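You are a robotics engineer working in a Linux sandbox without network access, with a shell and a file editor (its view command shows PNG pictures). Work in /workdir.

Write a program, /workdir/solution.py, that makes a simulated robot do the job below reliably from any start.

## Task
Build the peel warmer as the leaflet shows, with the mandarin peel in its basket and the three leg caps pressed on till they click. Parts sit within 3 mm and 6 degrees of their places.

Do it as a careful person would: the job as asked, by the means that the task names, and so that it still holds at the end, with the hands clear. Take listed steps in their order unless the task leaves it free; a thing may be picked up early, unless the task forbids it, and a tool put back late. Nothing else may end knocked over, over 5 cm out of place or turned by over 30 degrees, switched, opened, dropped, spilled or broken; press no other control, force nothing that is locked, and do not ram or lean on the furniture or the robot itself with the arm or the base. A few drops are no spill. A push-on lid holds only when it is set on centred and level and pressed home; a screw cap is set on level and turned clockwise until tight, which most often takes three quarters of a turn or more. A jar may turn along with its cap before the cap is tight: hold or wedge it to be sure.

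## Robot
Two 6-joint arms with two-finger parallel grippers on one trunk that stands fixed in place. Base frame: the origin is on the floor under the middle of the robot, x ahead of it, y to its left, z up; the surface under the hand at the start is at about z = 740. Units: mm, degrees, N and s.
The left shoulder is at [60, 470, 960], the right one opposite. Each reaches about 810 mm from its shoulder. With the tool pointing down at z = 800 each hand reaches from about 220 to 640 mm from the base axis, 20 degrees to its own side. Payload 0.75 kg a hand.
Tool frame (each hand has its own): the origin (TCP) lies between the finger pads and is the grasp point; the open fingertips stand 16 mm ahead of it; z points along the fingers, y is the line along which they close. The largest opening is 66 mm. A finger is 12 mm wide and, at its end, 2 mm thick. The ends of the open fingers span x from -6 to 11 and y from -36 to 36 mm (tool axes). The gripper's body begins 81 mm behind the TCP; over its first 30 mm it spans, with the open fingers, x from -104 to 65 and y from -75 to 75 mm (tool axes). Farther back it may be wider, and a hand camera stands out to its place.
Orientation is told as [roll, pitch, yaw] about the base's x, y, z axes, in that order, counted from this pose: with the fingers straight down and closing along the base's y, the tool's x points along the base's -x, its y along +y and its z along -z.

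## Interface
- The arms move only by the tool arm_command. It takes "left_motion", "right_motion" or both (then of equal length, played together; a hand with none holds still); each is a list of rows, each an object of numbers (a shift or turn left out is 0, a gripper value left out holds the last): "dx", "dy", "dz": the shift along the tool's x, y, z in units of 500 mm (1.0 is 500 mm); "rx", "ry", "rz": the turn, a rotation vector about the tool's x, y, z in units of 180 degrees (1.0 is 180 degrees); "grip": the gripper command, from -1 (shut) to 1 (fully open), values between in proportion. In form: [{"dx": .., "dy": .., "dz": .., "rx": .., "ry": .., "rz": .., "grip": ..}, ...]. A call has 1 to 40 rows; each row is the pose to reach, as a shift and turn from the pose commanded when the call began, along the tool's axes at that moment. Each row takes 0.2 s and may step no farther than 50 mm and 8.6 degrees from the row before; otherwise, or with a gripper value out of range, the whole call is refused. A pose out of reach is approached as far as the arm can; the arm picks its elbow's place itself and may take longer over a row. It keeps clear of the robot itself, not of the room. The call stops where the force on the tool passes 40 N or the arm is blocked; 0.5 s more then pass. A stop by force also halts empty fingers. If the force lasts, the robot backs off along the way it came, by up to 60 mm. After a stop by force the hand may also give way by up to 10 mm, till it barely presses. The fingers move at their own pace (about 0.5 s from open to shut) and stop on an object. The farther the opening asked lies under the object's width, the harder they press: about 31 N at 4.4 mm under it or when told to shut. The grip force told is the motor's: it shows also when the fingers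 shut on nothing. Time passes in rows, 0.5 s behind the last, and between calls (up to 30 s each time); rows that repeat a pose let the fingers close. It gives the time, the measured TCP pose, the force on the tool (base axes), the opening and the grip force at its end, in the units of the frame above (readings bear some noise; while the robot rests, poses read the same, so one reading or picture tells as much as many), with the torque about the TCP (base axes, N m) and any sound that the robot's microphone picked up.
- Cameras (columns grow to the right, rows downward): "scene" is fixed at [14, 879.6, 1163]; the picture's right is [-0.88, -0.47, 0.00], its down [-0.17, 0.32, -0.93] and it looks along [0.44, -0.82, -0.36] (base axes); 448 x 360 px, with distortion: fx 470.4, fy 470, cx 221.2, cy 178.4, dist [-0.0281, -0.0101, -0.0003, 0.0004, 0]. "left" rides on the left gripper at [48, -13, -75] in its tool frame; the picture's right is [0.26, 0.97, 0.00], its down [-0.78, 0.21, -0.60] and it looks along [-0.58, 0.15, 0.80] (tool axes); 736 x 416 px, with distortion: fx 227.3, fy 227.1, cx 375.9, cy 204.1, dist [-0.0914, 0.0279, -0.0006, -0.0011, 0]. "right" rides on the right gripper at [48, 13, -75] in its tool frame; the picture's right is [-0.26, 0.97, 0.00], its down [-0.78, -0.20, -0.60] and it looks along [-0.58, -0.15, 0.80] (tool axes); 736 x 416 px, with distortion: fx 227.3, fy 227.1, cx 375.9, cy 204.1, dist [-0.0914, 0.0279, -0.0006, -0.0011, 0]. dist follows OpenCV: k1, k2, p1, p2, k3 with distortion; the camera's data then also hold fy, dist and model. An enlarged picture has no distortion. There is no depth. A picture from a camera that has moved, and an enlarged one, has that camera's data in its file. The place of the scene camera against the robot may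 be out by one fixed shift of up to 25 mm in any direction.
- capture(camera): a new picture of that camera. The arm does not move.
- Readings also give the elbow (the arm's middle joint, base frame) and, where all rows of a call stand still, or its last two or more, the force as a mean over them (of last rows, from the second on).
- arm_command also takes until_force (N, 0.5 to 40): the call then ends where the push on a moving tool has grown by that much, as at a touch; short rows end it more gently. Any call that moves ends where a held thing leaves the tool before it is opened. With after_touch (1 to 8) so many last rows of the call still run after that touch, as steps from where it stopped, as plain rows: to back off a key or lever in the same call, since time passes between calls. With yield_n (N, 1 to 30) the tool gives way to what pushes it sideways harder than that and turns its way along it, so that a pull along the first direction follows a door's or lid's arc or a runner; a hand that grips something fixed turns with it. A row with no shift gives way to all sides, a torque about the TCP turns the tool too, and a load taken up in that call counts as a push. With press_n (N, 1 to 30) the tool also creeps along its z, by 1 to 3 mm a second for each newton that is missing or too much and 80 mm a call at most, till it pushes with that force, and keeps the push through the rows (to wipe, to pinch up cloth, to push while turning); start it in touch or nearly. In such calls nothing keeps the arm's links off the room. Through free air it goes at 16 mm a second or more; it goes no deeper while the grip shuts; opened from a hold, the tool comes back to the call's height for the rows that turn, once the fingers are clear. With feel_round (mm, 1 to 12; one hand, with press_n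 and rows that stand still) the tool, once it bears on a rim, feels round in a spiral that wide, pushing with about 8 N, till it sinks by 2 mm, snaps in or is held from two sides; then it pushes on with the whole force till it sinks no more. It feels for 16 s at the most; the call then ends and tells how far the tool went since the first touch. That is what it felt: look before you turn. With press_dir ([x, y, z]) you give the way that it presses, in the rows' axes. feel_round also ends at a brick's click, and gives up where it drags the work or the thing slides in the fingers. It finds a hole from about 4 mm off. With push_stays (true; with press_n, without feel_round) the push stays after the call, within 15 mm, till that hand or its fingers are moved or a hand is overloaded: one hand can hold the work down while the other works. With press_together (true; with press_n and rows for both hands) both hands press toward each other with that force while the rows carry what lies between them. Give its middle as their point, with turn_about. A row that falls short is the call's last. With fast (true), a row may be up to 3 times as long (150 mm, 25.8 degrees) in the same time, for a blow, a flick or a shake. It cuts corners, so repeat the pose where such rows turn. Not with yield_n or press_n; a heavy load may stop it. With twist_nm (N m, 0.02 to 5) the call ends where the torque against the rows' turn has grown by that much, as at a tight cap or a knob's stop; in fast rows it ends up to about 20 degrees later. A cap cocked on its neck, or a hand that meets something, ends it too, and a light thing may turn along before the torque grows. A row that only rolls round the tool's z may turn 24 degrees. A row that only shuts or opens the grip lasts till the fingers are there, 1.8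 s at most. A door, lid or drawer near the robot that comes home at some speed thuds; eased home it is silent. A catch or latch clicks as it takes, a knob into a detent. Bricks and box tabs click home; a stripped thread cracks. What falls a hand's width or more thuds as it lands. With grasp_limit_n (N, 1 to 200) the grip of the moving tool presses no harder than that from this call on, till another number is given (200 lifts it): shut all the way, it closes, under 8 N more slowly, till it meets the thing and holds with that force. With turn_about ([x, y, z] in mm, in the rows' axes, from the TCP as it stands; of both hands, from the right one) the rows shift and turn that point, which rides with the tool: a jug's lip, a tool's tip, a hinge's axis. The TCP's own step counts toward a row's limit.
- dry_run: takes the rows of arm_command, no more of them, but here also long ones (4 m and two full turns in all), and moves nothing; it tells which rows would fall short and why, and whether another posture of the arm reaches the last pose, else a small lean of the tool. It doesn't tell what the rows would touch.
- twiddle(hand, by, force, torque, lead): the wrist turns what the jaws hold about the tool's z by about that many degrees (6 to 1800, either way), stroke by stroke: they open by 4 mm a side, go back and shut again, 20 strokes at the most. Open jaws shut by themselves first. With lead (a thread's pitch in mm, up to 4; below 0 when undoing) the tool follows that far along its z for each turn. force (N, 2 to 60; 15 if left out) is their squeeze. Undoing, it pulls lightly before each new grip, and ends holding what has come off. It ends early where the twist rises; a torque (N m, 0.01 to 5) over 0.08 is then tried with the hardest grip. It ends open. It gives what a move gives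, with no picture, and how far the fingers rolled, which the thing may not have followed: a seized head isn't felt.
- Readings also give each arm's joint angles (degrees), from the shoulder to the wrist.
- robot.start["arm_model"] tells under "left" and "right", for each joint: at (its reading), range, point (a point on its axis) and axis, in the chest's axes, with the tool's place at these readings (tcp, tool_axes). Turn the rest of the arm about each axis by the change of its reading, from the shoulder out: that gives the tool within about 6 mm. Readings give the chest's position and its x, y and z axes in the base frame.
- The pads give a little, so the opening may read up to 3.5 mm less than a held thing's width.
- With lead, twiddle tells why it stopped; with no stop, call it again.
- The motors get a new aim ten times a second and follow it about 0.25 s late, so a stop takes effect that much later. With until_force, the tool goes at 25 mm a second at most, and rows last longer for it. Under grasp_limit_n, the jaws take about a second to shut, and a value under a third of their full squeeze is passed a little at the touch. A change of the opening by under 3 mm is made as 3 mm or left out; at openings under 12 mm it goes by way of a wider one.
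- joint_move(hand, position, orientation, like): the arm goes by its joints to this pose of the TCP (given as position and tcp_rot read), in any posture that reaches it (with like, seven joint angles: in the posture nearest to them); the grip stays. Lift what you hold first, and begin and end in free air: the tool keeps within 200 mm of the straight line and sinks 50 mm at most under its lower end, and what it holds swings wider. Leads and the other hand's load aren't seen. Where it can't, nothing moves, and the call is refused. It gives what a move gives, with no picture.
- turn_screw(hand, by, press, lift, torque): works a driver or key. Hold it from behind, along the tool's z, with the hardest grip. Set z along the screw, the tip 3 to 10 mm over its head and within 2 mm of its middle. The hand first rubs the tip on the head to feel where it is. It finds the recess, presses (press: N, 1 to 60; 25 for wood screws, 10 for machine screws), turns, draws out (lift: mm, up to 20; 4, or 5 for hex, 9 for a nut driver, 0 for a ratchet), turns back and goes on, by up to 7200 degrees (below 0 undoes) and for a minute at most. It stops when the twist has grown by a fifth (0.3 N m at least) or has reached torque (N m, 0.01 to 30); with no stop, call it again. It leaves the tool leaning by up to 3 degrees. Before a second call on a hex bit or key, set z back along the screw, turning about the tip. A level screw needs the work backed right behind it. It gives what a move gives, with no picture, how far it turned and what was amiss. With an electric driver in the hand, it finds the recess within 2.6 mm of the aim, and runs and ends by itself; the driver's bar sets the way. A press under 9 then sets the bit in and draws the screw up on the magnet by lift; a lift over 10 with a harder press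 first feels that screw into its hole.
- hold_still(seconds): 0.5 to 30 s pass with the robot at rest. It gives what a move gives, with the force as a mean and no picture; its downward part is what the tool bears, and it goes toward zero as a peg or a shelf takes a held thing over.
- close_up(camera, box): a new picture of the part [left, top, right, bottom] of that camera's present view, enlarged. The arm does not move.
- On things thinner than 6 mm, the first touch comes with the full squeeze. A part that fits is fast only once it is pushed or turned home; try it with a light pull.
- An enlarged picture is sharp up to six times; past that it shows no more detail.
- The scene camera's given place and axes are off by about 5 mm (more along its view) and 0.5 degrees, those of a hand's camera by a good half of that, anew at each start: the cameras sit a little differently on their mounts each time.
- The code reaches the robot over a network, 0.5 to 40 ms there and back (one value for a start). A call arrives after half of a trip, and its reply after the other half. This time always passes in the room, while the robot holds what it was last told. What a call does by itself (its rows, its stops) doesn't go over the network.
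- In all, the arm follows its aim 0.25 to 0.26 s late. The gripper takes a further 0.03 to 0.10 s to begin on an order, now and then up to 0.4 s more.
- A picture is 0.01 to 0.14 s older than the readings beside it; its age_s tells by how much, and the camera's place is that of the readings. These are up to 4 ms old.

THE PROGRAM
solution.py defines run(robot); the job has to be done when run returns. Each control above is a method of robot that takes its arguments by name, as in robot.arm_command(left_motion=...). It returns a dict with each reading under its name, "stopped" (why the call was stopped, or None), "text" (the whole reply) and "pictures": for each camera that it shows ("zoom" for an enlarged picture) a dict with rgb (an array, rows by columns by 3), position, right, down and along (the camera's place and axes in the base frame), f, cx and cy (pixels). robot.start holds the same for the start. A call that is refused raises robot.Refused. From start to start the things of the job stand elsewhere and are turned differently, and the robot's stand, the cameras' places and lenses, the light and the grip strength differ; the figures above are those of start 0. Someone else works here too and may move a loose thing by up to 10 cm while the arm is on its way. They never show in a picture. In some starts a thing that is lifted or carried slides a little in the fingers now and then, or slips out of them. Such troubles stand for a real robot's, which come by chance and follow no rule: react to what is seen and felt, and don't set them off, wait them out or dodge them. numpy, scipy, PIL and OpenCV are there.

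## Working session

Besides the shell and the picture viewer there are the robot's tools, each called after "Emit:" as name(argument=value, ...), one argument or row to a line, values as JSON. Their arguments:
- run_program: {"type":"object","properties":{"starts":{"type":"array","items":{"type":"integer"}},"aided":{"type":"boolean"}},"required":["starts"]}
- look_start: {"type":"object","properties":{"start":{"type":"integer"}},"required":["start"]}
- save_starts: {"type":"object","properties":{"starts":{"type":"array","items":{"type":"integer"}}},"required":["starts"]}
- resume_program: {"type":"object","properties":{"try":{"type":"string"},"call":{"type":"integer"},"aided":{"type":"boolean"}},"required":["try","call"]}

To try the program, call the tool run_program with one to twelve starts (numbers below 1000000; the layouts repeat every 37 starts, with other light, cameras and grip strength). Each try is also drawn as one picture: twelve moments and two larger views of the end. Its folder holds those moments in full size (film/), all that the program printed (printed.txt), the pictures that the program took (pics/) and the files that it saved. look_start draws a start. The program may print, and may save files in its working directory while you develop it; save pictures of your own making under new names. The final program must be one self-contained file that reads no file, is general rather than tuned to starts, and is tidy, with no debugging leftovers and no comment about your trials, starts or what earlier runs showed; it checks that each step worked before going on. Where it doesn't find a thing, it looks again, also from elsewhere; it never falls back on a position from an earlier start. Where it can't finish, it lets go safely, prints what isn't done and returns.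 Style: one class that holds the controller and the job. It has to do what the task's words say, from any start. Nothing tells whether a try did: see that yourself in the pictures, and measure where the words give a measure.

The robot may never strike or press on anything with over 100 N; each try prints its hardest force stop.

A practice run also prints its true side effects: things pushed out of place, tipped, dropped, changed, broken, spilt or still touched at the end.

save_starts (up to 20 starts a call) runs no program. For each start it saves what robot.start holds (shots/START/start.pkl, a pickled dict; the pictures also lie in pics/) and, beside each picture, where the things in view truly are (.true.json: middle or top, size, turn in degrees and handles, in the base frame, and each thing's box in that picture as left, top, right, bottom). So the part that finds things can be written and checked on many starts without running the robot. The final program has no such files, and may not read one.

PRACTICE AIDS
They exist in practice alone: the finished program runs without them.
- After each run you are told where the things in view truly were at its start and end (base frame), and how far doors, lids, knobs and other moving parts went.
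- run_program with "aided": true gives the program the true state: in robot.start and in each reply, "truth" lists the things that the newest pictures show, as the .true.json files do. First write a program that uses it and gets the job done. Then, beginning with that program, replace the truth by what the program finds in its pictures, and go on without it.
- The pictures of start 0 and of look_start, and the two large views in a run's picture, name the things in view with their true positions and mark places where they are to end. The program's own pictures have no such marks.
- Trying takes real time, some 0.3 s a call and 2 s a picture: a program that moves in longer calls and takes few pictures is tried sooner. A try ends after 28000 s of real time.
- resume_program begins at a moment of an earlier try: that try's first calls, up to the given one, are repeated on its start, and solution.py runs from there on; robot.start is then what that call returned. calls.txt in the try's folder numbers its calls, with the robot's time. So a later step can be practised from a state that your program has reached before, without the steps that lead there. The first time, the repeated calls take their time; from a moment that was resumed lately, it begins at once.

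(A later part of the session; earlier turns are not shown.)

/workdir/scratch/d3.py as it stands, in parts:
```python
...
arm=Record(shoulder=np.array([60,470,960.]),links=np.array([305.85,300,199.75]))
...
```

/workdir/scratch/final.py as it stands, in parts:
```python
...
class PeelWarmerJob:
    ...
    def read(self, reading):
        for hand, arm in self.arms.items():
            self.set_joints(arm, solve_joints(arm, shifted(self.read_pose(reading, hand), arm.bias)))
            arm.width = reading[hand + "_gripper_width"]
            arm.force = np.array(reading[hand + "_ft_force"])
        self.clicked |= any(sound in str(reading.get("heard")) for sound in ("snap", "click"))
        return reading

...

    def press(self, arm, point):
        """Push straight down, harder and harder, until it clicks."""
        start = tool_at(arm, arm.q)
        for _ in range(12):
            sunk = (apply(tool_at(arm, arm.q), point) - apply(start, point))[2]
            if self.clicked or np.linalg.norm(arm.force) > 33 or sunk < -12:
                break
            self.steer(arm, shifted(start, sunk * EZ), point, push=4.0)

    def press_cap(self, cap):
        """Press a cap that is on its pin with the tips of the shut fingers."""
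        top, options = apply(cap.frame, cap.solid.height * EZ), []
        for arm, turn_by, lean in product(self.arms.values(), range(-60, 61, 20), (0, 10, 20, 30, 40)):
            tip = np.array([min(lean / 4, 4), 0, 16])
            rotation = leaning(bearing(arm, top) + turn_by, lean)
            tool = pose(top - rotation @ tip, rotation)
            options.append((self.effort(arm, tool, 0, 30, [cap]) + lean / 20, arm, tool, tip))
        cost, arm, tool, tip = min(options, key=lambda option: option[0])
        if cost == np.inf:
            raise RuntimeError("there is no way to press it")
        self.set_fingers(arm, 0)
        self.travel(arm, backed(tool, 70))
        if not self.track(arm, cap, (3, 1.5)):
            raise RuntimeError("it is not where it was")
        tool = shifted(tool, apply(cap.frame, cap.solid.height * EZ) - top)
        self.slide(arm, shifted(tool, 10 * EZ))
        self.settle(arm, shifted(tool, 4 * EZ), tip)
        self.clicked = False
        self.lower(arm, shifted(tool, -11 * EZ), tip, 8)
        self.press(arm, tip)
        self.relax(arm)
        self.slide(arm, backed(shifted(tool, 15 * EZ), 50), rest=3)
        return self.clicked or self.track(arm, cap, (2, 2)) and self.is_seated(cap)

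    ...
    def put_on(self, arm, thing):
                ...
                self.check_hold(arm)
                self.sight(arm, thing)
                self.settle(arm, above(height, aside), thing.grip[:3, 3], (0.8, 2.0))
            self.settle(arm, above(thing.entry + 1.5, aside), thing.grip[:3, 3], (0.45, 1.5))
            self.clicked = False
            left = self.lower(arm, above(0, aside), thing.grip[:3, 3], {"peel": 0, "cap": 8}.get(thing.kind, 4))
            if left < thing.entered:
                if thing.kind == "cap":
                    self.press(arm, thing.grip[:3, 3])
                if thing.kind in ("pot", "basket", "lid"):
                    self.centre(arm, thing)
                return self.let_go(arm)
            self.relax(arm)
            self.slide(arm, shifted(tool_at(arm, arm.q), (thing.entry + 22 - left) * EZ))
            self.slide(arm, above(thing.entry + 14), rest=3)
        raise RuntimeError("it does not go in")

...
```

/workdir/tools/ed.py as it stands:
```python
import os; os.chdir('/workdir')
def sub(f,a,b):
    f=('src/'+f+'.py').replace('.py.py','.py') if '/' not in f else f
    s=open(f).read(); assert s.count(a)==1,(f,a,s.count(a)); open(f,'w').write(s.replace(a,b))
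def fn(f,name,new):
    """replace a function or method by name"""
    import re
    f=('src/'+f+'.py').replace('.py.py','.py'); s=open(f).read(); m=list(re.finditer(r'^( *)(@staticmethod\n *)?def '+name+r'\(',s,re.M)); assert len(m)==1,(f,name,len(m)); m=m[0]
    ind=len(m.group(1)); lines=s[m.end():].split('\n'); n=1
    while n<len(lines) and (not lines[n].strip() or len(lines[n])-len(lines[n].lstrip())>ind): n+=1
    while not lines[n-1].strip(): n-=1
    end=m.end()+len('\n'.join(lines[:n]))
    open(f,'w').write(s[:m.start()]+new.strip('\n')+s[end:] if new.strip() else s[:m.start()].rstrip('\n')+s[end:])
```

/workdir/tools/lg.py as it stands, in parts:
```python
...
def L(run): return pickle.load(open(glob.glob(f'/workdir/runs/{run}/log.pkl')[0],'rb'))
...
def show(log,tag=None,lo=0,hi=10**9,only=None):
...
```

Emit:
run_program(
  starts=[62,73,37,38,39,40,41,42,43,44,45,46],
)

```text
start 62: the program ran to its end; ended at 1053 s after 914 calls; force stops 0; side effects: none; picture: runs/038_start62/film.png
truly, at the start (base frame, mm): peel warmer base middle [412.0, 25.0, 755.0], turned 95.0 degrees; tealight holder middle [281.0, 164.0, 752.0], turned 31.0 degrees; tealight middle [372.0, 313.0, 756.0], turned -104.0 degrees; glass chimney middle [331.0, 427.0, 774.0], turned -71.0 degrees; brass leg middle [415.0, 165.0, 807.0], turned -90.0 degrees; brass leg middle [480.0, 165.0, 807.0], turned -90.0 degrees; brass leg middle [545.0, 165.0, 807.0], turned -90.0 degrees; pot ring middle [489.0, 325.0, 759.0], turned -90.0 degrees; copper pot middle [524.0, -146.0, 776.0], turned 99.0 degrees; steeping basket middle [555.0, -303.0, 772.0], turned 8.0 degrees; mandarin peel middle [387.0, -412.0, 756.0], turned -35.0 degrees; copper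 lid middle [294.0, -304.0, 764.0], turned -128.0 degrees; leg cap middle [413.0, -166.0, 757.0], turned -93.0 degrees; leg cap middle [395.0, -355.0, 757.0], turned -171.0 degrees; leg cap middle [448.0, -376.0, 757.0], turned -112.0 degrees; peel warmer parts board middle [435.0, 280.0, 753.0], turned -90.0 degrees
truly, at the end (base frame, mm): peel warmer base middle [412.0, 25.0, 755.0], turned 95.0 degrees; tealight holder middle [412.0, 25.0, 758.0], turned 167.0 degrees; tealight middle [412.0, 25.0, 767.0], turned 115.0 degrees; glass chimney middle [412.0, 25.0, 778.0], turned -31.0 degrees; brass leg middle [447.0, -27.0, 811.0], turned 156.0 degrees; brass leg middle [439.0, 81.0, 812.0], turned -109.0 degrees; brass leg middle [350.0, 19.0, 811.0], turned -119.0 degrees; pot ring middle [417.0, 17.0, 856.0], turned -146.0 degrees; copper pot middle [411.0, 24.0, 850.0], turned 65.0 degrees; steeping basket middle [411.0, 24.0, 867.0], turned -26.0 degrees; copper lid middle [411.0, 24.0, 898.0], turned 164.0 degrees; leg cap middle [447.0, -27.0, 869.0], turned 68.0 degrees; leg cap middle [439.0, 81.0, 869.0], turned -58.0 degrees; leg cap middle [350.0, 19.0, 869.0], turned -121.0 degrees; peel warmer parts board middle [435.0, 280.0, 753.0], turned -90.0 degrees; peel warmer parts board middle [435.0, -250.0, 744.0], turned -90.0 degrees
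The peel warmer is built.
cpu 129

start 73: the program ran to its end; ended at 999 s after 896 calls; force stops 0; side effects: none; picture: runs/038_start73/film.png
truly, at the start (base frame, mm): peel warmer base middle [484.0, 15.0, 755.0], turned -89.0 degrees; tealight holder middle [308.0, 146.0, 754.0], turned -131.0 degrees; tealight middle [434.0, 204.0, 756.0], turned -1.0 degrees; glass chimney middle [343.0, 262.0, 774.0], turned 120.0 degrees; brass leg middle [419.0, 161.0, 807.0], turned -89.0 degrees; brass leg middle [484.0, 162.0, 807.0], turned -89.0 degrees; brass leg middle [549.0, 164.0, 807.0], turned -89.0 degrees; pot ring middle [490.0, 322.0, 759.0], turned -89.0 degrees; copper pot middle [510.0, -158.0, 776.0], turned -90.0 degrees; steeping basket middle [598.0, -289.0, 769.0], turned -129.0 degrees; mandarin peel middle [430.0, -106.0, 758.0], turned 0.0 degrees; copper lid middle [412.0, -264.0, 764.0], turned 87.0 degrees; leg cap middle [330.0, -394.0, 757.0], turned 117.0 degrees; leg cap middle [347.0, -339.0, 757.0], turned 169.0 degrees; leg cap middle [293.0, -124.0, 757.0], turned 90.0 degrees; peel warmer parts board middle [435.0, -250.0, 744.0], turned -90.0 degrees
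truly, at the end (base frame, mm): peel warmer base middle [484.0, 16.0, 755.0], turned -89.0 degrees; tealight holder middle [484.0, 15.0, 758.0], turned 147.0 degrees; tealight middle [484.0, 15.0, 767.0], turned 39.0 degrees; glass chimney middle [484.0, 15.0, 778.0], turned 27.0 degrees; brass leg middle [546.0, 16.0, 812.0], turned 164.0 degrees; brass leg middle [453.0, -39.0, 812.0], turned -179.0 degrees; brass leg middle [452.0, 69.0, 811.0], turned -98.0 degrees; pot ring middle [479.0, 8.0, 856.0], turned 151.0 degrees; copper pot middle [484.0, 16.0, 850.0], turned -149.0 degrees; steeping basket middle [483.0, 16.0, 867.0], turned -107.0 degrees; mandarin peel middle [482.0, 15.0, 855.0], turned -71.0 degrees; copper lid middle [483.0, 16.0, 898.0], turned -177.0 degrees; leg cap middle [452.0, 69.0, 869.0], turned -112.0 degrees; leg cap middle [453.0, -39.0, 869.0], turned -83.0 degrees; leg cap middle [545.0, 17.0, 869.0], turned 163.0 degrees; peel warmer parts board middle [437.0, 277.0, 753.0], turned -89.0 degrees
leg cap: it is not where it was
The peel warmer is built.
cpu 119

start 37: the program ran to its end; ended at 943 s after 844 calls; force stops 0; side effects: none; picture: runs/038_start37/film.png
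truly, at the start (base frame, mm): peel warmer base middle [476.0, 67.0, 755.0], turned -89.0 degrees; tealight holder middle [297.0, 232.0, 754.0], turned 115.0 degrees; tealight middle [298.0, 316.0, 756.0], turned 105.0 degrees; glass chimney middle [344.0, 449.0, 774.0], turned 126.0 degrees; brass leg middle [415.0, 215.0, 807.0], turned -90.0 degrees; brass leg middle [480.0, 215.0, 807.0], turned -90.0 degrees; brass leg middle [545.0, 215.0, 807.0], turned -90.0 degrees; pot ring middle [489.0, 375.0, 759.0], turned -90.0 degrees; copper pot middle [510.0, -108.0, 776.0], turned -90.0 degrees; steeping basket middle [565.0, -232.0, 772.0], turned 107.0 degrees; mandarin peel middle [404.0, -106.0, 758.0], turned 103.0 degrees; copper lid middle [447.0, -229.0, 764.0], turned -87.0 degrees; leg cap middle [361.0, -260.0, 757.0], turned 146.0 degrees; leg cap middle [440.0, -305.0, 757.0], turned 78.0 degrees; leg cap middle [317.0, -156.0, 757.0], turned -54.0 degrees; peel warmer parts board middle [435.0, -200.0, 744.0], turned -90.0 degrees
truly, at the end (base frame, mm): peel warmer base middle [476.0, 67.0, 755.0], turned -89.0 degrees; tealight holder middle [476.0, 67.0, 758.0], turned -125.0 degrees; tealight middle [476.0, 67.0, 767.0], turned -171.0 degrees; glass chimney middle [476.0, 67.0, 778.0], turned -5.0 degrees; brass leg middle [538.0, 68.0, 812.0], turned -138.0 degrees; brass leg middle [446.0, 13.0, 812.0], turned -99.0 degrees; brass leg middle [444.0, 120.0, 811.0], turned -115.0 degrees; pot ring middle [471.0, 59.0, 856.0], turned 151.0 degrees; copper pot middle [476.0, 66.0, 850.0], turned -2.0 degrees; steeping basket middle [476.0, 67.0, 867.0], turned 63.0 degrees; copper lid middle [476.0, 68.0, 898.0], turned -159.0 degrees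; leg cap middle [444.0, 120.0, 869.0], turned -104.0 degrees; leg cap middle [446.0, 13.0, 869.0], turned 26.0 degrees; leg cap middle [538.0, 68.0, 869.0], turned -5.0 degrees; peel warmer parts board middle [435.0, 330.0, 753.0], turned -90.0 degrees; peel warmer parts board middle [435.0, -200.0, 744.0], turned -90.0 degrees
The peel warmer is built.
cpu 120

start 38: the program ran to its end; ended at 1084 s after 965 calls; force stops 0; side effects: none; picture: runs/038_start38/film.png
truly, at the start (base frame, mm): peel warmer base middle [500.0, 65.0, 755.0], turned -92.0 degrees; tealight holder middle [402.0, 246.0, 754.0], turned -130.0 degrees; tealight middle [346.0, 474.0, 756.0], turned 111.0 degrees; glass chimney middle [389.0, 342.0, 774.0], turned 27.0 degrees; brass leg middle [465.0, 226.0, 807.0], turned -88.0 degrees; brass leg middle [530.0, 228.0, 807.0], turned -88.0 degrees; brass leg middle [595.0, 230.0, 807.0], turned -88.0 degrees; pot ring middle [535.0, 388.0, 759.0], turned -88.0 degrees; copper pot middle [560.0, -108.0, 776.0], turned -90.0 degrees; steeping basket middle [558.0, -311.0, 772.0], turned -70.0 degrees; mandarin peel middle [340.0, -348.0, 755.0], turned -71.0 degrees; copper lid middle [457.0, -180.0, 764.0], turned -90.0 degrees; leg cap middle [428.0, -332.0, 757.0], turned -65.0 degrees; leg cap middle [458.0, -266.0, 757.0], turned -91.0 degrees; leg cap middle [554.0, -200.0, 757.0], turned -166.0 degrees; peel warmer parts board middle [485.0, -200.0, 744.0], turned -90.0 degrees
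truly, at the end (base frame, mm): peel warmer base middle [500.0, 65.0, 755.0], turned -92.0 degrees; tealight holder middle [501.0, 65.0, 758.0], turned 154.0 degrees; tealight middle [500.0, 66.0, 767.0], turned 133.0 degrees; glass chimney middle [500.0, 65.0, 778.0], turned 74.0 degrees; brass leg middle [562.0, 63.0, 811.0], turned 175.0 degrees; brass leg middle [468.0, 13.0, 811.0], turned -112.0 degrees; brass leg middle [471.0, 120.0, 811.0], turned -101.0 degrees; pot ring middle [510.0, 64.0, 856.0], turned -92.0 degrees; copper pot middle [501.0, 65.0, 850.0], turned -115.0 degrees; steeping basket middle [500.0, 64.0, 866.0], turned -118.0 degrees; copper lid middle [499.0, 64.0, 897.0], turned 15.0 degrees; leg cap middle [562.0, 63.0, 869.0], turned 55.0 degrees; leg cap middle [471.0, 120.0, 869.0], turned -10.0 degrees; leg cap middle [468.0, 13.0, 869.0], turned -112.0 degrees; peel warmer parts board middle [481.0, 342.0, 753.0], turned -88.0 degrees; peel warmer parts board middle [485.0, -200.0, 744.0], turned -90.0 degrees
tealight holder: stopped in row 7 (left hand): the held thing left the tool; the commanded pose is now the measured one
leg cap: it is not where it was
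The peel warmer is built.
cpu 120

start 39: the program ran to its end; ended at 1079 s after 948 calls; force stops 1, the hardest at 40 N; side effects: none; picture: runs/038_start39/film.png
truly, at the start (base frame, mm): peel warmer base middle [535.0, -35.0, 755.0], turned -90.0 degrees; tealight holder middle [346.0, 156.0, 754.0], turned -168.0 degrees; tealight middle [521.0, 213.0, 756.0], turned 1.0 degrees; glass chimney middle [405.0, 355.0, 774.0], turned 98.0 degrees; brass leg middle [437.0, 158.0, 807.0], turned -92.0 degrees; brass leg middle [502.0, 156.0, 807.0], turned -92.0 degrees; brass leg middle [567.0, 154.0, 807.0], turned -92.0 degrees; pot ring middle [517.0, 316.0, 759.0], turned -92.0 degrees; copper pot middle [560.0, -208.0, 776.0], turned -90.0 degrees; steeping basket middle [651.0, -383.0, 769.0], turned 170.0 degrees; mandarin peel middle [367.0, -152.0, 758.0], turned 151.0 degrees; copper lid middle [457.0, -280.0, 764.0], turned -90.0 degrees; leg cap middle [421.0, -501.0, 749.0], turned 8.0 degrees; leg cap middle [445.0, -208.0, 757.0], turned 53.0 degrees; leg cap middle [506.0, -446.0, 757.0], turned -44.0 degrees; peel warmer parts board middle [485.0, -300.0, 744.0], turned -90.0 degrees
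truly, at the end (base frame, mm): peel warmer base middle [535.0, -35.0, 755.0], turned -90.0 degrees; tealight holder middle [535.0, -34.0, 758.0], turned 143.0 degrees; tealight middle [535.0, -34.0, 767.0], turned 36.0 degrees; glass chimney middle [535.0, -35.0, 778.0], turned -11.0 degrees; brass leg middle [597.0, -34.0, 812.0], turned -91.0 degrees; brass leg middle [504.0, -89.0, 812.0], turned 171.0 degrees; brass leg middle [504.0, 19.0, 811.0], turned -102.0 degrees; pot ring middle [530.0, -43.0, 856.0], turned 150.0 degrees; copper pot middle [536.0, -35.0, 850.0], turned -102.0 degrees; steeping basket middle [535.0, -35.0, 867.0], turned -166.0 degrees; copper lid middle [534.0, -35.0, 898.0], turned 6.0 degrees; leg cap middle [598.0, -34.0, 869.0], turned -51.0 degrees; leg cap middle [504.0, 19.0, 869.0], turned 154.0 degrees; leg cap middle [504.0, -89.0, 869.0], turned 42.0 degrees; peel warmer parts board middle [487.0, -300.0, 744.0], turned -90.0 degrees; peel warmer parts board middle [461.0, 272.0, 753.0], turned -92.0 degrees
leg cap: stopped in row 3 (right hand): the force on the tool passed its limit at 40 N (the readings are from after the stop); the commanded pose is now the measured one
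The peel warmer is built.
cpu 112

start 40: the program ran to its end; ended at 1062 s after 975 calls; force stops 0; side effects: none; picture: runs/038_start40/film.png
truly, at the start (base frame, mm): peel warmer base middle [454.0, 60.0, 755.0], turned -86.0 degrees; tealight holder middle [330.0, 307.0, 752.0], turned -4.0 degrees; tealight middle [433.0, 289.0, 756.0], turned -81.0 degrees; glass chimney middle [380.0, 214.0, 774.0], turned -16.0 degrees; brass leg middle [465.0, 215.0, 807.0], turned -90.0 degrees; brass leg middle [530.0, 215.0, 807.0], turned -90.0 degrees; brass leg middle [595.0, 215.0, 807.0], turned -90.0 degrees; pot ring middle [539.0, 375.0, 759.0], turned -90.0 degrees; copper pot middle [557.0, -125.0, 776.0], turned -92.0 degrees; steeping basket middle [570.0, -305.0, 772.0], turned -102.0 degrees; mandarin peel middle [529.0, -215.0, 758.0], turned -152.0 degrees; copper lid middle [452.0, -194.0, 764.0], turned -92.0 degrees; leg cap middle [442.0, -312.0, 757.0], turned -95.0 degrees; leg cap middle [425.0, -103.0, 757.0], turned -122.0 degrees; leg cap middle [343.0, -240.0, 757.0], turned -34.0 degrees; peel warmer parts board middle [480.0, -215.0, 744.0], turned -92.0 degrees
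truly, at the end (base frame, mm): peel warmer base middle [454.0, 60.0, 755.0], turned -86.0 degrees; tealight holder middle [454.0, 60.0, 758.0], turned 64.0 degrees; tealight middle [454.0, 61.0, 767.0], turned -90.0 degrees; glass chimney middle [454.0, 60.0, 778.0], turned -121.0 degrees; brass leg middle [516.0, 64.0, 812.0], turned -108.0 degrees; brass leg middle [427.0, 4.0, 811.0], turned -122.0 degrees; brass leg middle [419.0, 111.0, 811.0], turned -108.0 degrees; pot ring middle [463.0, 60.0, 856.0], turned -86.0 degrees; copper pot middle [452.0, 59.0, 850.0], turned -74.0 degrees; steeping basket middle [453.0, 59.0, 866.0], turned -144.0 degrees; copper lid middle [453.0, 60.0, 897.0], turned -162.0 degrees; leg cap middle [427.0, 4.0, 869.0], turned -139.0 degrees; leg cap middle [419.0, 111.0, 869.0], turned -59.0 degrees; leg cap middle [516.0, 64.0, 869.0], turned -101.0 degrees; peel warmer parts board middle [485.0, 330.0, 753.0], turned -90.0 degrees; peel warmer parts board middle [480.0, -215.0, 744.0], turned -92.0 degrees
The peel warmer is built.
cpu 118

start 41: the program ran to its end; ended at 1040 s after 931 calls; force stops 0; side effects: none; picture: runs/038_start41/film.png
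truly, at the start (base frame, mm): peel warmer base middle [535.0, 15.0, 755.0], turned -90.0 degrees; tealight holder middle [333.0, 160.0, 752.0], turned 123.0 degrees; tealight middle [395.0, 410.0, 756.0], turned -6.0 degrees; glass chimney middle [410.0, 258.0, 774.0], turned 87.0 degrees; brass leg middle [465.0, 177.0, 807.0], turned -87.0 degrees; brass leg middle [530.0, 180.0, 807.0], turned -87.0 degrees; brass leg middle [595.0, 184.0, 807.0], turned -87.0 degrees; pot ring middle [532.0, 341.0, 759.0], turned -87.0 degrees; copper pot middle [578.0, -224.0, 776.0], turned 88.0 degrees; steeping basket middle [557.0, -366.0, 772.0], turned 77.0 degrees; mandarin peel middle [383.0, -394.0, 758.0], turned 147.0 degrees; copper lid middle [367.0, -126.0, 764.0], turned -78.0 degrees; leg cap middle [446.0, -88.0, 749.0], turned -90.0 degrees; leg cap middle [432.0, -334.0, 757.0], turned -52.0 degrees; leg cap middle [362.0, -204.0, 757.0], turned 68.0 degrees; peel warmer parts board middle [476.0, -270.0, 744.0], turned -93.0 degrees
truly, at the end (base frame, mm): peel warmer base middle [535.0, 15.0, 755.0], turned -90.0 degrees; tealight holder middle [534.0, 16.0, 758.0], turned -130.0 degrees; tealight middle [535.0, 15.0, 767.0], turned 36.0 degrees; glass chimney middle [534.0, 15.0, 778.0], turned 159.0 degrees; brass leg middle [597.0, 15.0, 812.0], turned -172.0 degrees; brass leg middle [504.0, -39.0, 812.0], turned -177.0 degrees; brass leg middle [504.0, 69.0, 812.0], turned -103.0 degrees; pot ring middle [530.0, 7.0, 856.0], turned 150.0 degrees; copper pot middle [533.0, 14.0, 850.0], turned -173.0 degrees; steeping basket middle [534.0, 15.0, 867.0], turned -179.0 degrees; copper lid middle [534.0, 14.0, 898.0], turned -79.0 degrees; leg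 cap middle [504.0, -39.0, 869.0], turned -30.0 degrees; leg cap middle [504.0, 69.0, 869.0], turned 54.0 degrees; leg cap middle [597.0, 15.0, 869.0], turned -17.0 degrees; peel warmer parts board middle [479.0, 293.0, 753.0], turned -87.0 degrees; peel warmer parts board middle [476.0, -270.0, 744.0], turned -93.0 degrees
The peel warmer is built.
cpu 113

start 42: the program ran to its end; ended at 1167 s after 989 calls; force stops 0; side effects: none; picture: runs/038_start42/film.png
truly, at the start (base frame, mm): peel warmer base middle [485.0, 65.0, 755.0], turned -90.0 degrees; tealight holder middle [341.0, 165.0, 752.0], turned 89.0 degrees; tealight middle [365.0, 291.0, 756.0], turned 44.0 degrees; glass chimney middle [304.0, 475.0, 773.0], turned -18.0 degrees; brass leg middle [415.0, 215.0, 807.0], turned -90.0 degrees; brass leg middle [480.0, 215.0, 807.0], turned -90.0 degrees; brass leg middle [545.0, 215.0, 807.0], turned -90.0 degrees; pot ring middle [489.0, 375.0, 759.0], turned -90.0 degrees; copper pot middle [510.0, -108.0, 776.0], turned -90.0 degrees; steeping basket middle [562.0, -270.0, 772.0], turned 109.0 degrees; mandarin peel middle [382.0, -348.0, 758.0], turned 12.0 degrees; copper lid middle [358.0, -218.0, 764.0], turned 15.0 degrees; leg cap middle [393.0, -16.0, 749.0], turned -12.0 degrees; leg cap middle [341.0, -102.0, 757.0], turned -23.0 degrees; leg cap middle [410.0, -79.0, 757.0], turned 78.0 degrees; peel warmer parts board middle [435.0, 330.0, 753.0], turned -90.0 degrees
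truly, at the end (base frame, mm): peel warmer base middle [485.0, 65.0, 755.0], turned -90.0 degrees; tealight holder middle [485.0, 65.0, 758.0], turned 130.0 degrees; tealight middle [483.0, 65.0, 767.0], turned 90.0 degrees; glass chimney middle [484.0, 65.0, 778.0], turned 162.0 degrees; brass leg middle [547.0, 65.0, 812.0], turned 174.0 degrees; brass leg middle [454.0, 11.0, 812.0], turned -111.0 degrees; brass leg middle [454.0, 119.0, 811.0], turned -101.0 degrees; pot ring middle [494.0, 65.0, 856.0], turned -90.0 degrees; copper pot middle [484.0, 65.0, 850.0], turned -134.0 degrees; steeping basket middle [484.0, 65.0, 867.0], turned -143.0 degrees; mandarin peel middle [485.0, 63.0, 855.0], turned 114.0 degrees; copper lid middle [485.0, 65.0, 898.0], turned 123.0 degrees; leg cap middle [454.0, 119.0, 869.0], turned 7.0 degrees; leg cap middle [547.0, 65.0, 869.0], turned 13.0 degrees; leg cap middle [454.0, 11.0, 869.0], turned 113.0 degrees; peel warmer parts board middle [435.0, 330.0, 753.0], turned -90.0 degrees
leg cap: not seated yet
leg cap: it is not where it was
mandarin peel: it cannot be seated as it lies in the fingers
The peel warmer is built.
cpu 134

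start 43: the program ran to its end; ended at 1065 s after 940 calls; force stops 0; side effects: none; picture: runs/038_start43/film.png
truly, at the start (base frame, mm): peel warmer base middle [436.0, 24.0, 755.0], turned 92.0 degrees; tealight holder middle [357.0, 160.0, 754.0], turned -63.0 degrees; tealight middle [286.0, 154.0, 755.0], turned -88.0 degrees; glass chimney middle [304.0, 255.0, 774.0], turned 80.0 degrees; brass leg middle [415.0, 165.0, 807.0], turned -90.0 degrees; brass leg middle [480.0, 165.0, 807.0], turned -90.0 degrees; brass leg middle [545.0, 165.0, 807.0], turned -90.0 degrees; pot ring middle [489.0, 325.0, 759.0], turned -90.0 degrees; copper pot middle [510.0, -158.0, 776.0], turned -90.0 degrees; steeping basket middle [599.0, -292.0, 769.0], turned 153.0 degrees; mandarin peel middle [308.0, -102.0, 758.0], turned 55.0 degrees; copper lid middle [398.0, -123.0, 764.0], turned 166.0 degrees; leg cap middle [427.0, -342.0, 757.0], turned -60.0 degrees; leg cap middle [367.0, -317.0, 757.0], turned -171.0 degrees; leg cap middle [438.0, -256.0, 757.0], turned 69.0 degrees; peel warmer parts board middle [435.0, -250.0, 744.0], turned -90.0 degrees
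truly, at the end (base frame, mm): peel warmer base middle [436.0, 24.0, 755.0], turned 92.0 degrees; tealight holder middle [436.0, 24.0, 758.0], turned -133.0 degrees; tealight middle [436.0, 24.0, 767.0], turned 72.0 degrees; glass chimney middle [436.0, 24.0, 778.0], turned 153.0 degrees; brass leg middle [468.0, -29.0, 811.0], turned 174.0 degrees; brass leg middle [465.0, 78.0, 811.0], turned -99.0 degrees; brass leg middle [374.0, 22.0, 811.0], turned -111.0 degrees; pot ring middle [440.0, 15.0, 856.0], turned -148.0 degrees; copper pot middle [435.0, 24.0, 850.0], turned -113.0 degrees; steeping basket middle [435.0, 23.0, 866.0], turned -160.0 degrees; copper lid middle [435.0, 24.0, 897.0], turned 84.0 degrees; leg cap middle [468.0, -29.0, 869.0], turned 85.0 degrees; leg cap middle [465.0, 78.0, 869.0], turned 130.0 degrees; leg cap middle [374.0, 22.0, 869.0], turned 95.0 degrees; peel warmer parts board middle [435.0, 280.0, 753.0], turned -90.0 degrees; peel warmer parts board middle [435.0, -250.0, 744.0], turned -90.0 degrees
The peel warmer is built.
cpu 131

start 44: the program ran to its end; ended at 1274 s after 1103 calls; force stops 0; side effects: none; picture: runs/038_start44/film.png
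truly, at the start (base frame, mm): peel warmer base middle [448.0, 71.0, 755.0], turned 3.0 degrees; tealight holder middle [355.0, 208.0, 754.0], turned -123.0 degrees; tealight middle [303.0, 282.0, 756.0], turned -57.0 degrees; glass chimney middle [280.0, 418.0, 772.0], turned -29.0 degrees; brass leg middle [415.0, 215.0, 807.0], turned -90.0 degrees; brass leg middle [480.0, 215.0, 807.0], turned -90.0 degrees; brass leg middle [545.0, 215.0, 807.0], turned -90.0 degrees; pot ring middle [489.0, 375.0, 759.0], turned -90.0 degrees; copper pot middle [517.0, -97.0, 776.0], turned -91.0 degrees; steeping basket middle [518.0, -305.0, 772.0], turned -65.0 degrees; mandarin peel middle [368.0, -255.0, 758.0], turned 8.0 degrees; copper lid middle [413.0, -168.0, 764.0], turned -91.0 degrees; leg cap middle [329.0, -387.0, 749.0], turned -177.0 degrees; leg cap middle [389.0, -334.0, 757.0], turned 29.0 degrees; leg cap middle [276.0, -66.0, 749.0], turned -106.0 degrees; peel warmer parts board middle [441.0, -188.0, 744.0], turned -91.0 degrees
truly, at the end (base frame, mm): peel warmer base middle [448.0, 71.0, 755.0], turned 3.0 degrees; tealight holder middle [448.0, 71.0, 758.0], turned 126.0 degrees; tealight middle [449.0, 70.0, 767.0], turned -47.0 degrees; glass chimney middle [449.0, 71.0, 778.0], turned 52.0 degrees; brass leg middle [504.0, 42.0, 811.0], turned -83.0 degrees; brass leg middle [396.0, 37.0, 812.0], turned -113.0 degrees; brass leg middle [445.0, 133.0, 812.0], turned -102.0 degrees; pot ring middle [456.0, 66.0, 856.0], turned -118.0 degrees; copper pot middle [447.0, 70.0, 850.0], turned -79.0 degrees; steeping basket middle [446.0, 69.0, 867.0], turned -94.0 degrees; copper lid middle [447.0, 69.0, 898.0], turned -154.0 degrees; leg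 cap middle [504.0, 42.0, 869.0], turned 150.0 degrees; leg cap middle [396.0, 37.0, 869.0], turned -21.0 degrees; leg cap middle [445.0, 133.0, 869.0], turned 177.0 degrees; peel warmer parts board middle [435.0, 330.0, 753.0], turned -90.0 degrees; peel warmer parts board middle [441.0, -188.0, 744.0], turned -91.0 degrees
leg cap: not seated yet
leg cap: not seated yet
leg cap: it is not where it was
leg cap: not seated yet
The peel warmer is built.
cpu 153

start 45: the program ran to its end; ended at 978 s after 866 calls; force stops 0; side effects: none; picture: runs/038_start45/film.png
truly, at the start (base frame, mm): peel warmer base middle [410.0, -40.0, 755.0], turned -95.0 degrees; tealight holder middle [283.0, 110.0, 754.0], turned -88.0 degrees; tealight middle [286.0, 183.0, 756.0], turned 90.0 degrees; glass chimney middle [307.0, 366.0, 774.0], turned 20.0 degrees; brass leg middle [367.0, 113.0, 807.0], turned -88.0 degrees; brass leg middle [432.0, 116.0, 807.0], turned -88.0 degrees; brass leg middle [497.0, 118.0, 807.0], turned -88.0 degrees; pot ring middle [436.0, 276.0, 759.0], turned -88.0 degrees; copper pot middle [460.0, -208.0, 776.0], turned -90.0 degrees; steeping basket middle [541.0, -332.0, 771.0], turned 119.0 degrees; mandarin peel middle [279.0, -405.0, 758.0], turned 28.0 degrees; copper lid middle [292.0, -268.0, 764.0], turned -99.0 degrees; leg cap middle [432.0, -353.0, 757.0], turned -24.0 degrees; leg cap middle [273.0, -465.0, 751.0], turned -118.0 degrees; leg cap middle [334.0, -382.0, 757.0], turned -29.0 degrees; peel warmer parts board middle [383.0, 229.0, 753.0], turned -88.0 degrees
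truly, at the end (base frame, mm): peel warmer base middle [410.0, -40.0, 755.0], turned -95.0 degrees; tealight holder middle [410.0, -41.0, 758.0], turned -6.0 degrees; tealight middle [410.0, -41.0, 767.0], turned 146.0 degrees; glass chimney middle [410.0, -39.0, 778.0], turned 63.0 degrees; brass leg middle [472.0, -46.0, 811.0], turned -31.0 degrees; brass leg middle [375.0, -91.0, 811.0], turned 174.0 degrees; brass leg middle [384.0, 16.0, 811.0], turned -91.0 degrees; pot ring middle [405.0, -48.0, 856.0], turned 144.0 degrees; copper pot middle [411.0, -41.0, 850.0], turned -83.0 degrees; steeping basket middle [411.0, -41.0, 866.0], turned 175.0 degrees; copper lid middle [410.0, -41.0, 897.0], turned 172.0 degrees; leg cap middle [375.0, -91.0, 869.0], turned 54.0 degrees; leg cap middle [472.0, -46.0, 869.0], turned 43.0 degrees; leg cap middle [384.0, 16.0, 869.0], turned 135.0 degrees; peel warmer parts board middle [385.0, -300.0, 744.0], turned -90.0 degrees; peel warmer parts board middle [383.0, 229.0, 753.0], turned -88.0 degrees
The peel warmer is built.
cpu 105

start 46: the program ran to its end; ended at 1027 s after 916 calls; force stops 0; side effects: none; picture: runs/038_start46/film.png
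truly, at the start (base frame, mm): peel warmer base middle [476.0, 11.0, 755.0], turned -83.0 degrees; tealight holder middle [309.0, 120.0, 753.0], turned 37.0 degrees; tealight middle [293.0, 241.0, 756.0], turned 93.0 degrees; glass chimney middle [303.0, 359.0, 774.0], turned -30.0 degrees; brass leg middle [415.0, 165.0, 807.0], turned -90.0 degrees; brass leg middle [480.0, 165.0, 807.0], turned -90.0 degrees; brass leg middle [545.0, 165.0, 807.0], turned -90.0 degrees; pot ring middle [489.0, 325.0, 759.0], turned -90.0 degrees; copper pot middle [510.0, -158.0, 776.0], turned -90.0 degrees; steeping basket middle [570.0, -323.0, 772.0], turned 13.0 degrees; mandarin peel middle [282.0, -190.0, 755.0], turned 44.0 degrees; copper lid middle [373.0, -164.0, 764.0], turned 98.0 degrees; leg cap middle [361.0, -371.0, 757.0], turned 171.0 degrees; leg cap middle [492.0, -344.0, 757.0], turned -22.0 degrees; leg cap middle [455.0, -284.0, 757.0], turned 15.0 degrees; peel warmer parts board middle [435.0, -250.0, 744.0], turned -90.0 degrees
truly, at the end (base frame, mm): peel warmer base middle [476.0, 11.0, 755.0], turned -83.0 degrees; tealight holder middle [475.0, 12.0, 758.0], turned 20.0 degrees; tealight middle [476.0, 11.0, 767.0], turned -164.0 degrees; glass chimney middle [476.0, 11.0, 778.0], turned 26.0 degrees; brass leg middle [537.0, 19.0, 811.0], turned 172.0 degrees; brass leg middle [452.0, -46.0, 811.0], turned -84.0 degrees; brass leg middle [438.0, 60.0, 811.0], turned -106.0 degrees; pot ring middle [485.0, 13.0, 856.0], turned -83.0 degrees; copper pot middle [476.0, 11.0, 850.0], turned 2.0 degrees; steeping basket middle [475.0, 11.0, 866.0], turned 140.0 degrees; copper lid middle [474.0, 11.0, 897.0], turned -169.0 degrees; leg cap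 middle [537.0, 19.0, 869.0], turned -85.0 degrees; leg cap middle [452.0, -46.0, 869.0], turned 9.0 degrees; leg cap middle [438.0, 60.0, 869.0], turned 93.0 degrees; peel warmer parts board middle [436.0, 279.0, 753.0], turned -90.0 degrees; peel warmer parts board middle [435.0, -250.0, 744.0], turned -90.0 degrees
tealight holder: it is not where it was
The peel warmer is built.
cpu 125
```

```bash
cd /workdir && cat > scratch/q1.py <<'E'
exec(open('/workdir/tools/lg.py').read())
log=L('038_start39')
i=[i for i,d in enumerate(log) if d.get('stopped')][0]
show(log,lo=i-22,hi=i+8)
print()
log=L('038_start44')
for i,d in enumerate(log):
    if 'centre' in d['stack'] or ('let_go' in d['stack'] and d['tag'] in('pot','basket','lid')) or (d['tag'] in('pot','basket','lid') and d['stack']==['track']): show(log,lo=i,hi=i)
E
python3 scratch/q1.py
```

```text
621 734 arm_c put_on/settle/steer miss[0.3 0.3 0.1] tz880.2 F[-0.2 0.8 3.0]
622 0 close put_on/track cap True [503.8 -92.8 880.3] ax[0.2 -0.1] f0.59 n114 grip[1.9 -0.1 19.2] gax[-10.5 0.0 -56.3]
623 0 close put_on/track base True [535.5 -39.9 740.2] ax[-0.1 0.1] f0.56 n536
624 0 close put_on/track ring True [535.1 -39.5 852.2] ax[-0.0 0.0] f0.58 n238
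625 736 arm_c put_on/settle/steer miss[-0.6 -0.6 -0.6] tz875.2 F[-0.1 0.0 2.2]
626 737 arm_c put_on/settle/steer miss[0.3 -0.3 -3.5] tz875.2 F[2.7 2.5 2.0]
627 738 arm_c put_on/settle/steer miss[0.4 0.3 2.8] tz875.2 F[-10.1 -8.3 -1.2]
628 739 arm_c put_on/settle/steer miss[0.7 0.1 2.7] tz875.2 F[-3.1 -1.7 1.9]
629 740 arm_c put_on/settle/steer miss[0.9 0.5 1.6] tz875.2 F[-0.7 1.1 3.8]
630 741 arm_c put_on/settle/steer miss[0.5 0.3 -0.4] tz875.2 F[-0.4 0.9 2.2]
631 742 arm_c put_on/settle/steer miss[-0.2 -0.3 -1.1] tz872.7 F[-7.7 -6.3 0.0]
632 743 arm_c put_on/lower/steer miss[-0.6 -0.5 1.6] tz868.6 F[1.8 1.1 2.5]
633 744 arm_c put_on/lower/steer miss[-0.5 -0.5 -2.8] tz867.2 F[-9.8 -7.9 -0.7]
634 745 arm_c put_on/lower/steer miss[-0.3 0.3 0.3] tz861.4 F[-9.3 -6.6 0.3]
635 746 arm_c put_on/lower/steer miss[1.3 0.5 1.2] tz860.2 F[-5.6 -4.8 2.6]
636 747 arm_c put_on/lower/steer miss[0.7 0.1 1.4] tz859.8 F[-6.6 -4.8 1.1]
637 748 arm_c put_on/press/steer miss[-0.2 -0.5 -0.2] tz861.2 F[6.0 5.4 14.1] push4.0
638 749 arm_c put_on/press/steer miss[-0.4 -0.7 -0.1] tz861.0 F[-4.3 -3.8 12.6] push4.0
639 750 arm_c put_on/press/steer miss[-0.3 -0.6 -0.2] tz860.9 F[-4.3 -3.1 19.8] push4.0
640 751 arm_c put_on/press/steer miss[-0.2 -0.8 -3.7] tz860.7 F[4.8 3.4 23.9] push4.0
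641 753 arm_c put_on/press/steer miss[-0.4 -0.9 -0.1] tz857.0 F[-6.1 -3.7 25.6] push4.0
642 754 arm_c put_on/press/steer miss[-0.1 -0.7 -0.1] tz856.9 F[-1.8 -2.1 31.1] push4.0
643 755 arm_c put_on/press/steer STOP stopped in row 3 (right hand): the force on the tool passed 
644 756 arm_c recover/slide at[507.9 -90.7 910.0] w16.4 F[1.4 0.9 -3.8]
645 757 joint recover
646 0 close recover/track cap True [507.8 -91.3 905.8] ax[-1.3 -0.8] f0.58 n118 grip[1.2 -0.2 15.5] gax[-9.6 1.0 -56.5]
647 762 arm_c recover/put_down/travel at[502.8 -449.3 797.3] w16.4 F[7.9 1.2 -3.2]
648 763 arm_c recover/put_down/slide at[502.7 -449.7 775.2] w16.4 F[1.3 1.2 2.6]
649 764 arm_c put_down/settle/steer miss[-0.0 -0.7 -0.2] tz767.0 F[0.6 0.0 3.3]
650 765 arm_c put_down/settle/steer miss[0.2 -1.0 -1.0] tz767.0 F[0.2 -0.2 3.7]
651 766 arm_c put_down/settle/steer miss[0.1 -1.0 -1.2] tz767.0 F[1.3 0.9 3.4]

881 1042 arm_c put_on/centre at[402.4 90.9 874.0] w3.1 F[4.5 5.1 3.7]
882 0 close put_on/centre/track base True [440.8 75.7 743.8] ax[0.2 0.2] f0.66 n194
883 0 close put_on/centre/track ring True [441.1 76.1 855.9] ax[0.3 0.1] f0.70 n113
884 0 close put_on/centre/track pot True [440.8 77.0 825.5] ax[0.1 0.1] f0.75 n249 grip[23.7 -40.2 54.1] gax[-28.2 -0.6 -49.9]
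885 1043 arm_c centre/settle/steer miss[-1.2 -1.6 0.1] tz825.5 F[-5.2 -9.1 -0.7]
886 1044 arm_c centre/settle/steer miss[-1.2 -0.3 -0.2] tz825.5 F[-4.1 -6.3 -0.1]
887 1045 arm_c centre/settle/steer miss[0.8 1.4 0.1] tz825.5 F[0.2 2.1 2.0]
888 1046 arm_c centre/settle/steer miss[0.1 0.1 -0.4] tz825.5 F[-6.5 -9.6 0.6]
889 1047 arm_c put_on/let_go at[402.9 90.1 873.9] w3.1 F[-3.3 -5.5 -1.0]
890 1048 arm_c put_on/let_go at[403.5 89.4 873.9] w10.0 F[-3.7 -6.3 -0.2]
891 1050 arm_c put_on/let_go/steer miss[-1.1 -0.9 0.3] tz878.3 F[8.6 13.7 -1.3]
892 1052 arm_c put_on/let_go/slide at[393.0 62.0 924.5] w10.0 F[7.3 11.7 -1.7]
893 0 close track base True [440.0 75.1 743.8] ax[-0.0 -0.1] f0.60 n292
894 0 close track ring True [439.9 74.9 855.9] ax[0.0 -0.1] f0.69 n145
895 0 close track pot True [440.1 75.9 825.1] ax[0.1 0.1] f0.84 n347
944 1108 arm_c put_on/centre at[406.8 99.5 892.2] w1.9 F[-1.8 -1.6 3.7]
945 0 close put_on/centre/track base True [439.9 74.9 743.3] ax[0.1 0.1] f0.56 n222
946 0 close put_on/centre/track pot True [440.2 75.9 825.1] ax[0.1 0.1] f0.68 n125
947 0 close put_on/centre/track basket True [441.1 75.4 845.5] ax[-0.7 0.3] f0.81 n312 grip[28.9 -42.1 47.3] gax[-36.4 0.9 -44.3]
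948 1110 arm_c centre/settle/steer miss[1.1 -0.3 0.3] tz845.5 F[-0.1 -1.8 4.0]
949 1111 arm_c centre/settle/steer miss[0.6 -0.3 0.0] tz845.5 F[0.5 -1.9 2.7]
950 1112 arm_c put_on/let_go at[406.5 99.0 892.1] w1.9 F[-3.8 -5.7 2.1]
951 1113 arm_c put_on/let_go at[405.9 99.2 891.7] w9.5 F[-0.4 0.0 2.7]
952 1115 arm_c put_on/let_go/steer miss[-0.1 -1.2 -3.4] tz895.6 F[4.0 7.6 -3.8]
953 1117 arm_c put_on/let_go/slide at[384.2 67.8 937.2] w9.5 F[6.1 10.6 -1.7]
954 0 close track base True [439.8 74.7 743.2] ax[0.0 0.1] f0.58 n275
955 0 close track pot True [440.0 75.5 825.1] ax[0.0 0.1] f0.74 n140
956 0 close track basket True [439.9 74.8 844.9] ax[0.1 0.1] f0.85 n462
1089 1261 arm_c put_on/centre at[437.3 74.3 910.8] w18.9 F[-5.4 -7.6 -1.4]
1090 0 close put_on/centre/track base True [439.5 74.0 743.3] ax[-0.6 0.1] f0.64 n180
1091 0 close put_on/centre/track basket True [437.8 74.1 845.0] ax[-0.2 0.2] f0.81 n234
1092 0 close put_on/centre/track lid True [437.6 74.3 884.1] ax[0.1 0.2] f0.61 n157 grip[17.2 -0.3 31.3] gax[-37.0 0.0 -43.8]
1093 1262 arm_c centre/settle/steer miss[-1.9 0.1 0.1] tz884.1 F[-4.2 -5.7 1.1]
1094 1264 arm_c centre/settle/steer miss[0.3 0.5 0.8] tz884.1 F[-1.2 0.5 2.0]
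1095 1264 arm_c put_on/let_go at[439.7 74.5 911.0] w18.9 F[0.3 1.1 3.3]
1096 1266 arm_c put_on/let_go at[440.2 74.1 910.8] w26.9 F[-0.6 -1.1 1.7]
1097 1267 arm_c put_on/let_go/steer miss[0.8 0.2 -2.2] tz914.6 F[5.3 6.7 -2.7]
1098 1270 arm_c put_on/let_go/slide at[419.0 41.5 955.9] w26.9 F[5.8 9.8 -2.4]
1099 0 close track base True [439.9 74.4 742.9] ax[-0.6 -0.0] f0.62 n242
1100 0 close track basket True [438.5 74.1 844.6] ax[-0.3 0.1] f0.84 n276
1101 0 close track lid True [439.2 74.0 883.5] ax[0.2 0.4] f0.66 n185
```

```bash
cd /workdir && cat > scratch/q1.py <<'E'
exec(open('/workdir/tools/lg.py').read())
for r in sorted(glob.glob('/workdir/runs/038_*'))+sorted(glob.glob('/workdir/runs/033_*')):
    try: log=L(os.path.basename(r))
    except Exception: continue
    out=[];cur=[]
    for i,d in enumerate(log):
        if d['tag'].startswith('cap') and ('press' in d['stack'] or ('lower' in d['stack'] and 'put_down' not in d['stack'])):
            F=d.get('right_ft_force') if d.get('h','right')=='right' else d['left_ft_force']
            if 'press' in d['stack'] or d.get('heard'): cur.append(f"{F[2]:.0f}"+('*' if d.get('heard') else '')+('!' if d.get('stopped') else ''))
        elif cur: out.append(' '.join(cur)); cur=[]
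    print(os.path.basename(r),' | '.join(out))
E
python3 scratch/q1.py
```

```text
038_start37 10 13 16* | 13 15* | 10 17 19*
038_start38 13* | 11 15 19* | 12 15 21*
038_start39 14 18 22* | 10 15 20 22 26 33 39 | 18* | 14 13 20 24 26 31 4! | 10 15 18 20 26*
038_start40 18 22* | 12 16 20* | 21*
038_start41 13* | 11 16 20* | 12*
038_start42 10 14* | 14 18* | 12*
038_start43 10 13* | 15 18 23* | 13 14 19*
038_start44 12 15 20 21 29 33 | 24* | 9 12* | 12*
038_start45 11 15 18* | 16* | 11 15 19*
038_start46 7 14 18 22* | 16 20* | 10 15 18 24*
038_start62 10 16 18* | 18* | 10 15 17 23*
038_start73 12 16* | 17* | 17 20*
033_start16 14* | 18* | 12*
033_start18 10 14* | 9 16 18* | 13 16*
033_start21 10* | 12 16 19* | 8 14 16*
033_start25 18* | 13 18* | 18 20 20 26 31 36 | 29*
033_start31 17* | 9 13* | 19*
033_start32 12 15 18 23* | 8 14 18 21* | 21*
033_start33 14 16* | 7 12 15 20* | 17 21*
033_start34 12 15* | 19* | 18*
033_start35 13 14 19 19* | 13 17* | 10 12*
033_start36 
```

```bash
cd /workdir && cat > scratch/e1.py <<'E'
exec(open('/workdir/tools/ed.py').read())
sub('g_act','''    def press(self, arm, point):
        """Push straight down, harder and harder, until it clicks."""''','''    def press(self, arm, point, limit):
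        """Push straight down, harder and harder, until it clicks or the force has reached a limit."""''')
sub('g_act','np.linalg.norm(arm.force) > 33','np.linalg.norm(arm.force) > limit')
sub('g_act','self.press(arm, tip)','self.press(arm, tip, 33)')
sub('g_act','self.press(arm, thing.grip[:3, 3])','self.press(arm, thing.grip[:3, 3], 26)')
s=open('src/a_geom.py').read()
open('src/a_geom.py','w').write('''"""Builds the peel warmer in the leaflet's order.

Each arm first learns its own errors by sighting the base from several sides. The parts are found by their colours
and measured by fitting their outlines in the hands' cameras. Each is then picked up, measured in the fingers, lined
up over its seat, lowered by feel and checked; a part that slips, falls or has been moved is looked for again.
Lengths are in mm, and poses are 4 by 4 matrices in the robot's base frame.
"""
'''+s)
E
python3 scratch/e1.py; python3 tools/final.py solution.py; sed -n 1,20p solution.py; grep -n "^[A-Z_]* = \|^class \|^# " solution.py | head -50; grep -n "open(\|pickle\|import " solution.py
```

```text
1846 lines
"""Builds the peel warmer in the leaflet's order.

Each arm first learns its own errors by sighting the base from several sides. The parts are found by their colours
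and measured by fitting their outlines in the hands' cameras. Each is then picked up, measured in the fingers, lined
up over its seat, lowered by feel and checked; a part that slips, falls or has been moved is looked for again.
Lengths are in mm, and poses are 4 by 4 matrices in the robot's base frame.
"""
from itertools import product
from types import SimpleNamespace as Record

import cv2
import numpy as np
from scipy.ndimage import distance_transform_edt
from scipy.optimize import least_squares
from scipy.spatial import ConvexHull
from scipy.spatial.transform import Rotation

EX, EY, EZ = np.eye(3)


83:BLUR = (8, 5, 3, 2, 1.3, 1.0)
369:AXIS = [(0, 0)]
370:SOCKETS = [(62 * np.cos(a), 62 * np.sin(a)) for a in np.radians([0, 120, 240])]
371:SHAPES = {
404:# In the leaflet's order. Where the fingers hold a part (radius, height), its width there and the squeeze it bears;
405:# the part that it goes onto and the height of its seat; how far above the seat it first meets anything, and how far
406:# above the seat it is surely on its way in.
407:PARTS = {
421:# Warmth, greenness and lightness against the table's wood (logarithmic): the mean, then the spread.
422:MATERIALS = {
610:FINGER = np.r_[cloud(TIP + KNUCKLE, 3) - [0, 0, 0, 0.9], cloud(KNUCKLE + WAIST, 7), cloud(BULGE + SLIDER, 14)]
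611:BODY = np.concatenate([cloud(block(*box), 16) for box in (
661:BOARD = 8.0
662:PAD = 11.0
663:CELL = 2.0
664:GRID = np.stack(np.meshgrid(np.arange(200, 800, CELL), np.arange(-800, 800, CELL), [0], indexing="ij"), -1)[:, :, 0]
665:FOUND = 0.4
666:SEARCH_AREA = GRID[20:250:10, 85:-85:10].reshape(-1, 3)
667:SEARCH_PATTERN = ((0, 0), (0, 0), (1.3, 0.8), (-1.3, 0.8), (0, -1.5), (0, 2.7), (-2.3, -1.4), (2.3, -1.4))
668:LOOKS = ((0, 0.55), (45, 0.7), (-45, 0.7), (0, 0.3), (0, 0.9), (80, 0.5), (-80, 0.5))
669:FAINT = ("chimney", "peel")
670:ROLLERS = ("holder", "tealight", "cap")
671:HANDS = ("left", "right")
672:CAMERA_PLACES = {"left": (48.25, -12.8, -74.6), "right": (48.25, 12.8, -74.6)}
673:PLATFORM_EDGE = (140, 0, -125)
674:TOOL_DOWN = np.diag([-1.0, 1.0, -1.0])
675:JOINT_LOW = np.radians([-150, -60, 8, -168, 8, -168])
676:JOINT_HIGH = np.radians([150, 78, 150, 168, 120, 168])
677:TRIM_SPREAD = np.r_[[3.0] * 6, 0.1, 0.15, 0.4, 0.4, [3.5] * 3, [0.4] * 3]
678:STIFFNESS = 1000 * np.degrees([3.0, 4.5, 4.0, 2.0, 2.0, 2.0])
679:REVERSAL_ERROR = np.array([[0.4, 1.6, 1.3, 0.25, 0.25, 0.0], [0.4, 0.0, 1.3, 0.25, 0.25, 0.0]])
680:SIGHTING_SPREAD = np.r_[[0.3] * 3, np.radians([0.12] * 3)]
813:class PeelWarmerJob:
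8:from itertools import product
9:from types import SimpleNamespace as Record
11:import cv2
12:import numpy as np
13:from scipy.ndimage import distance_transform_edt
14:from scipy.optimize import least_squares
15:from scipy.spatial import ConvexHull
16:from scipy.spatial.transform import Rotation
```

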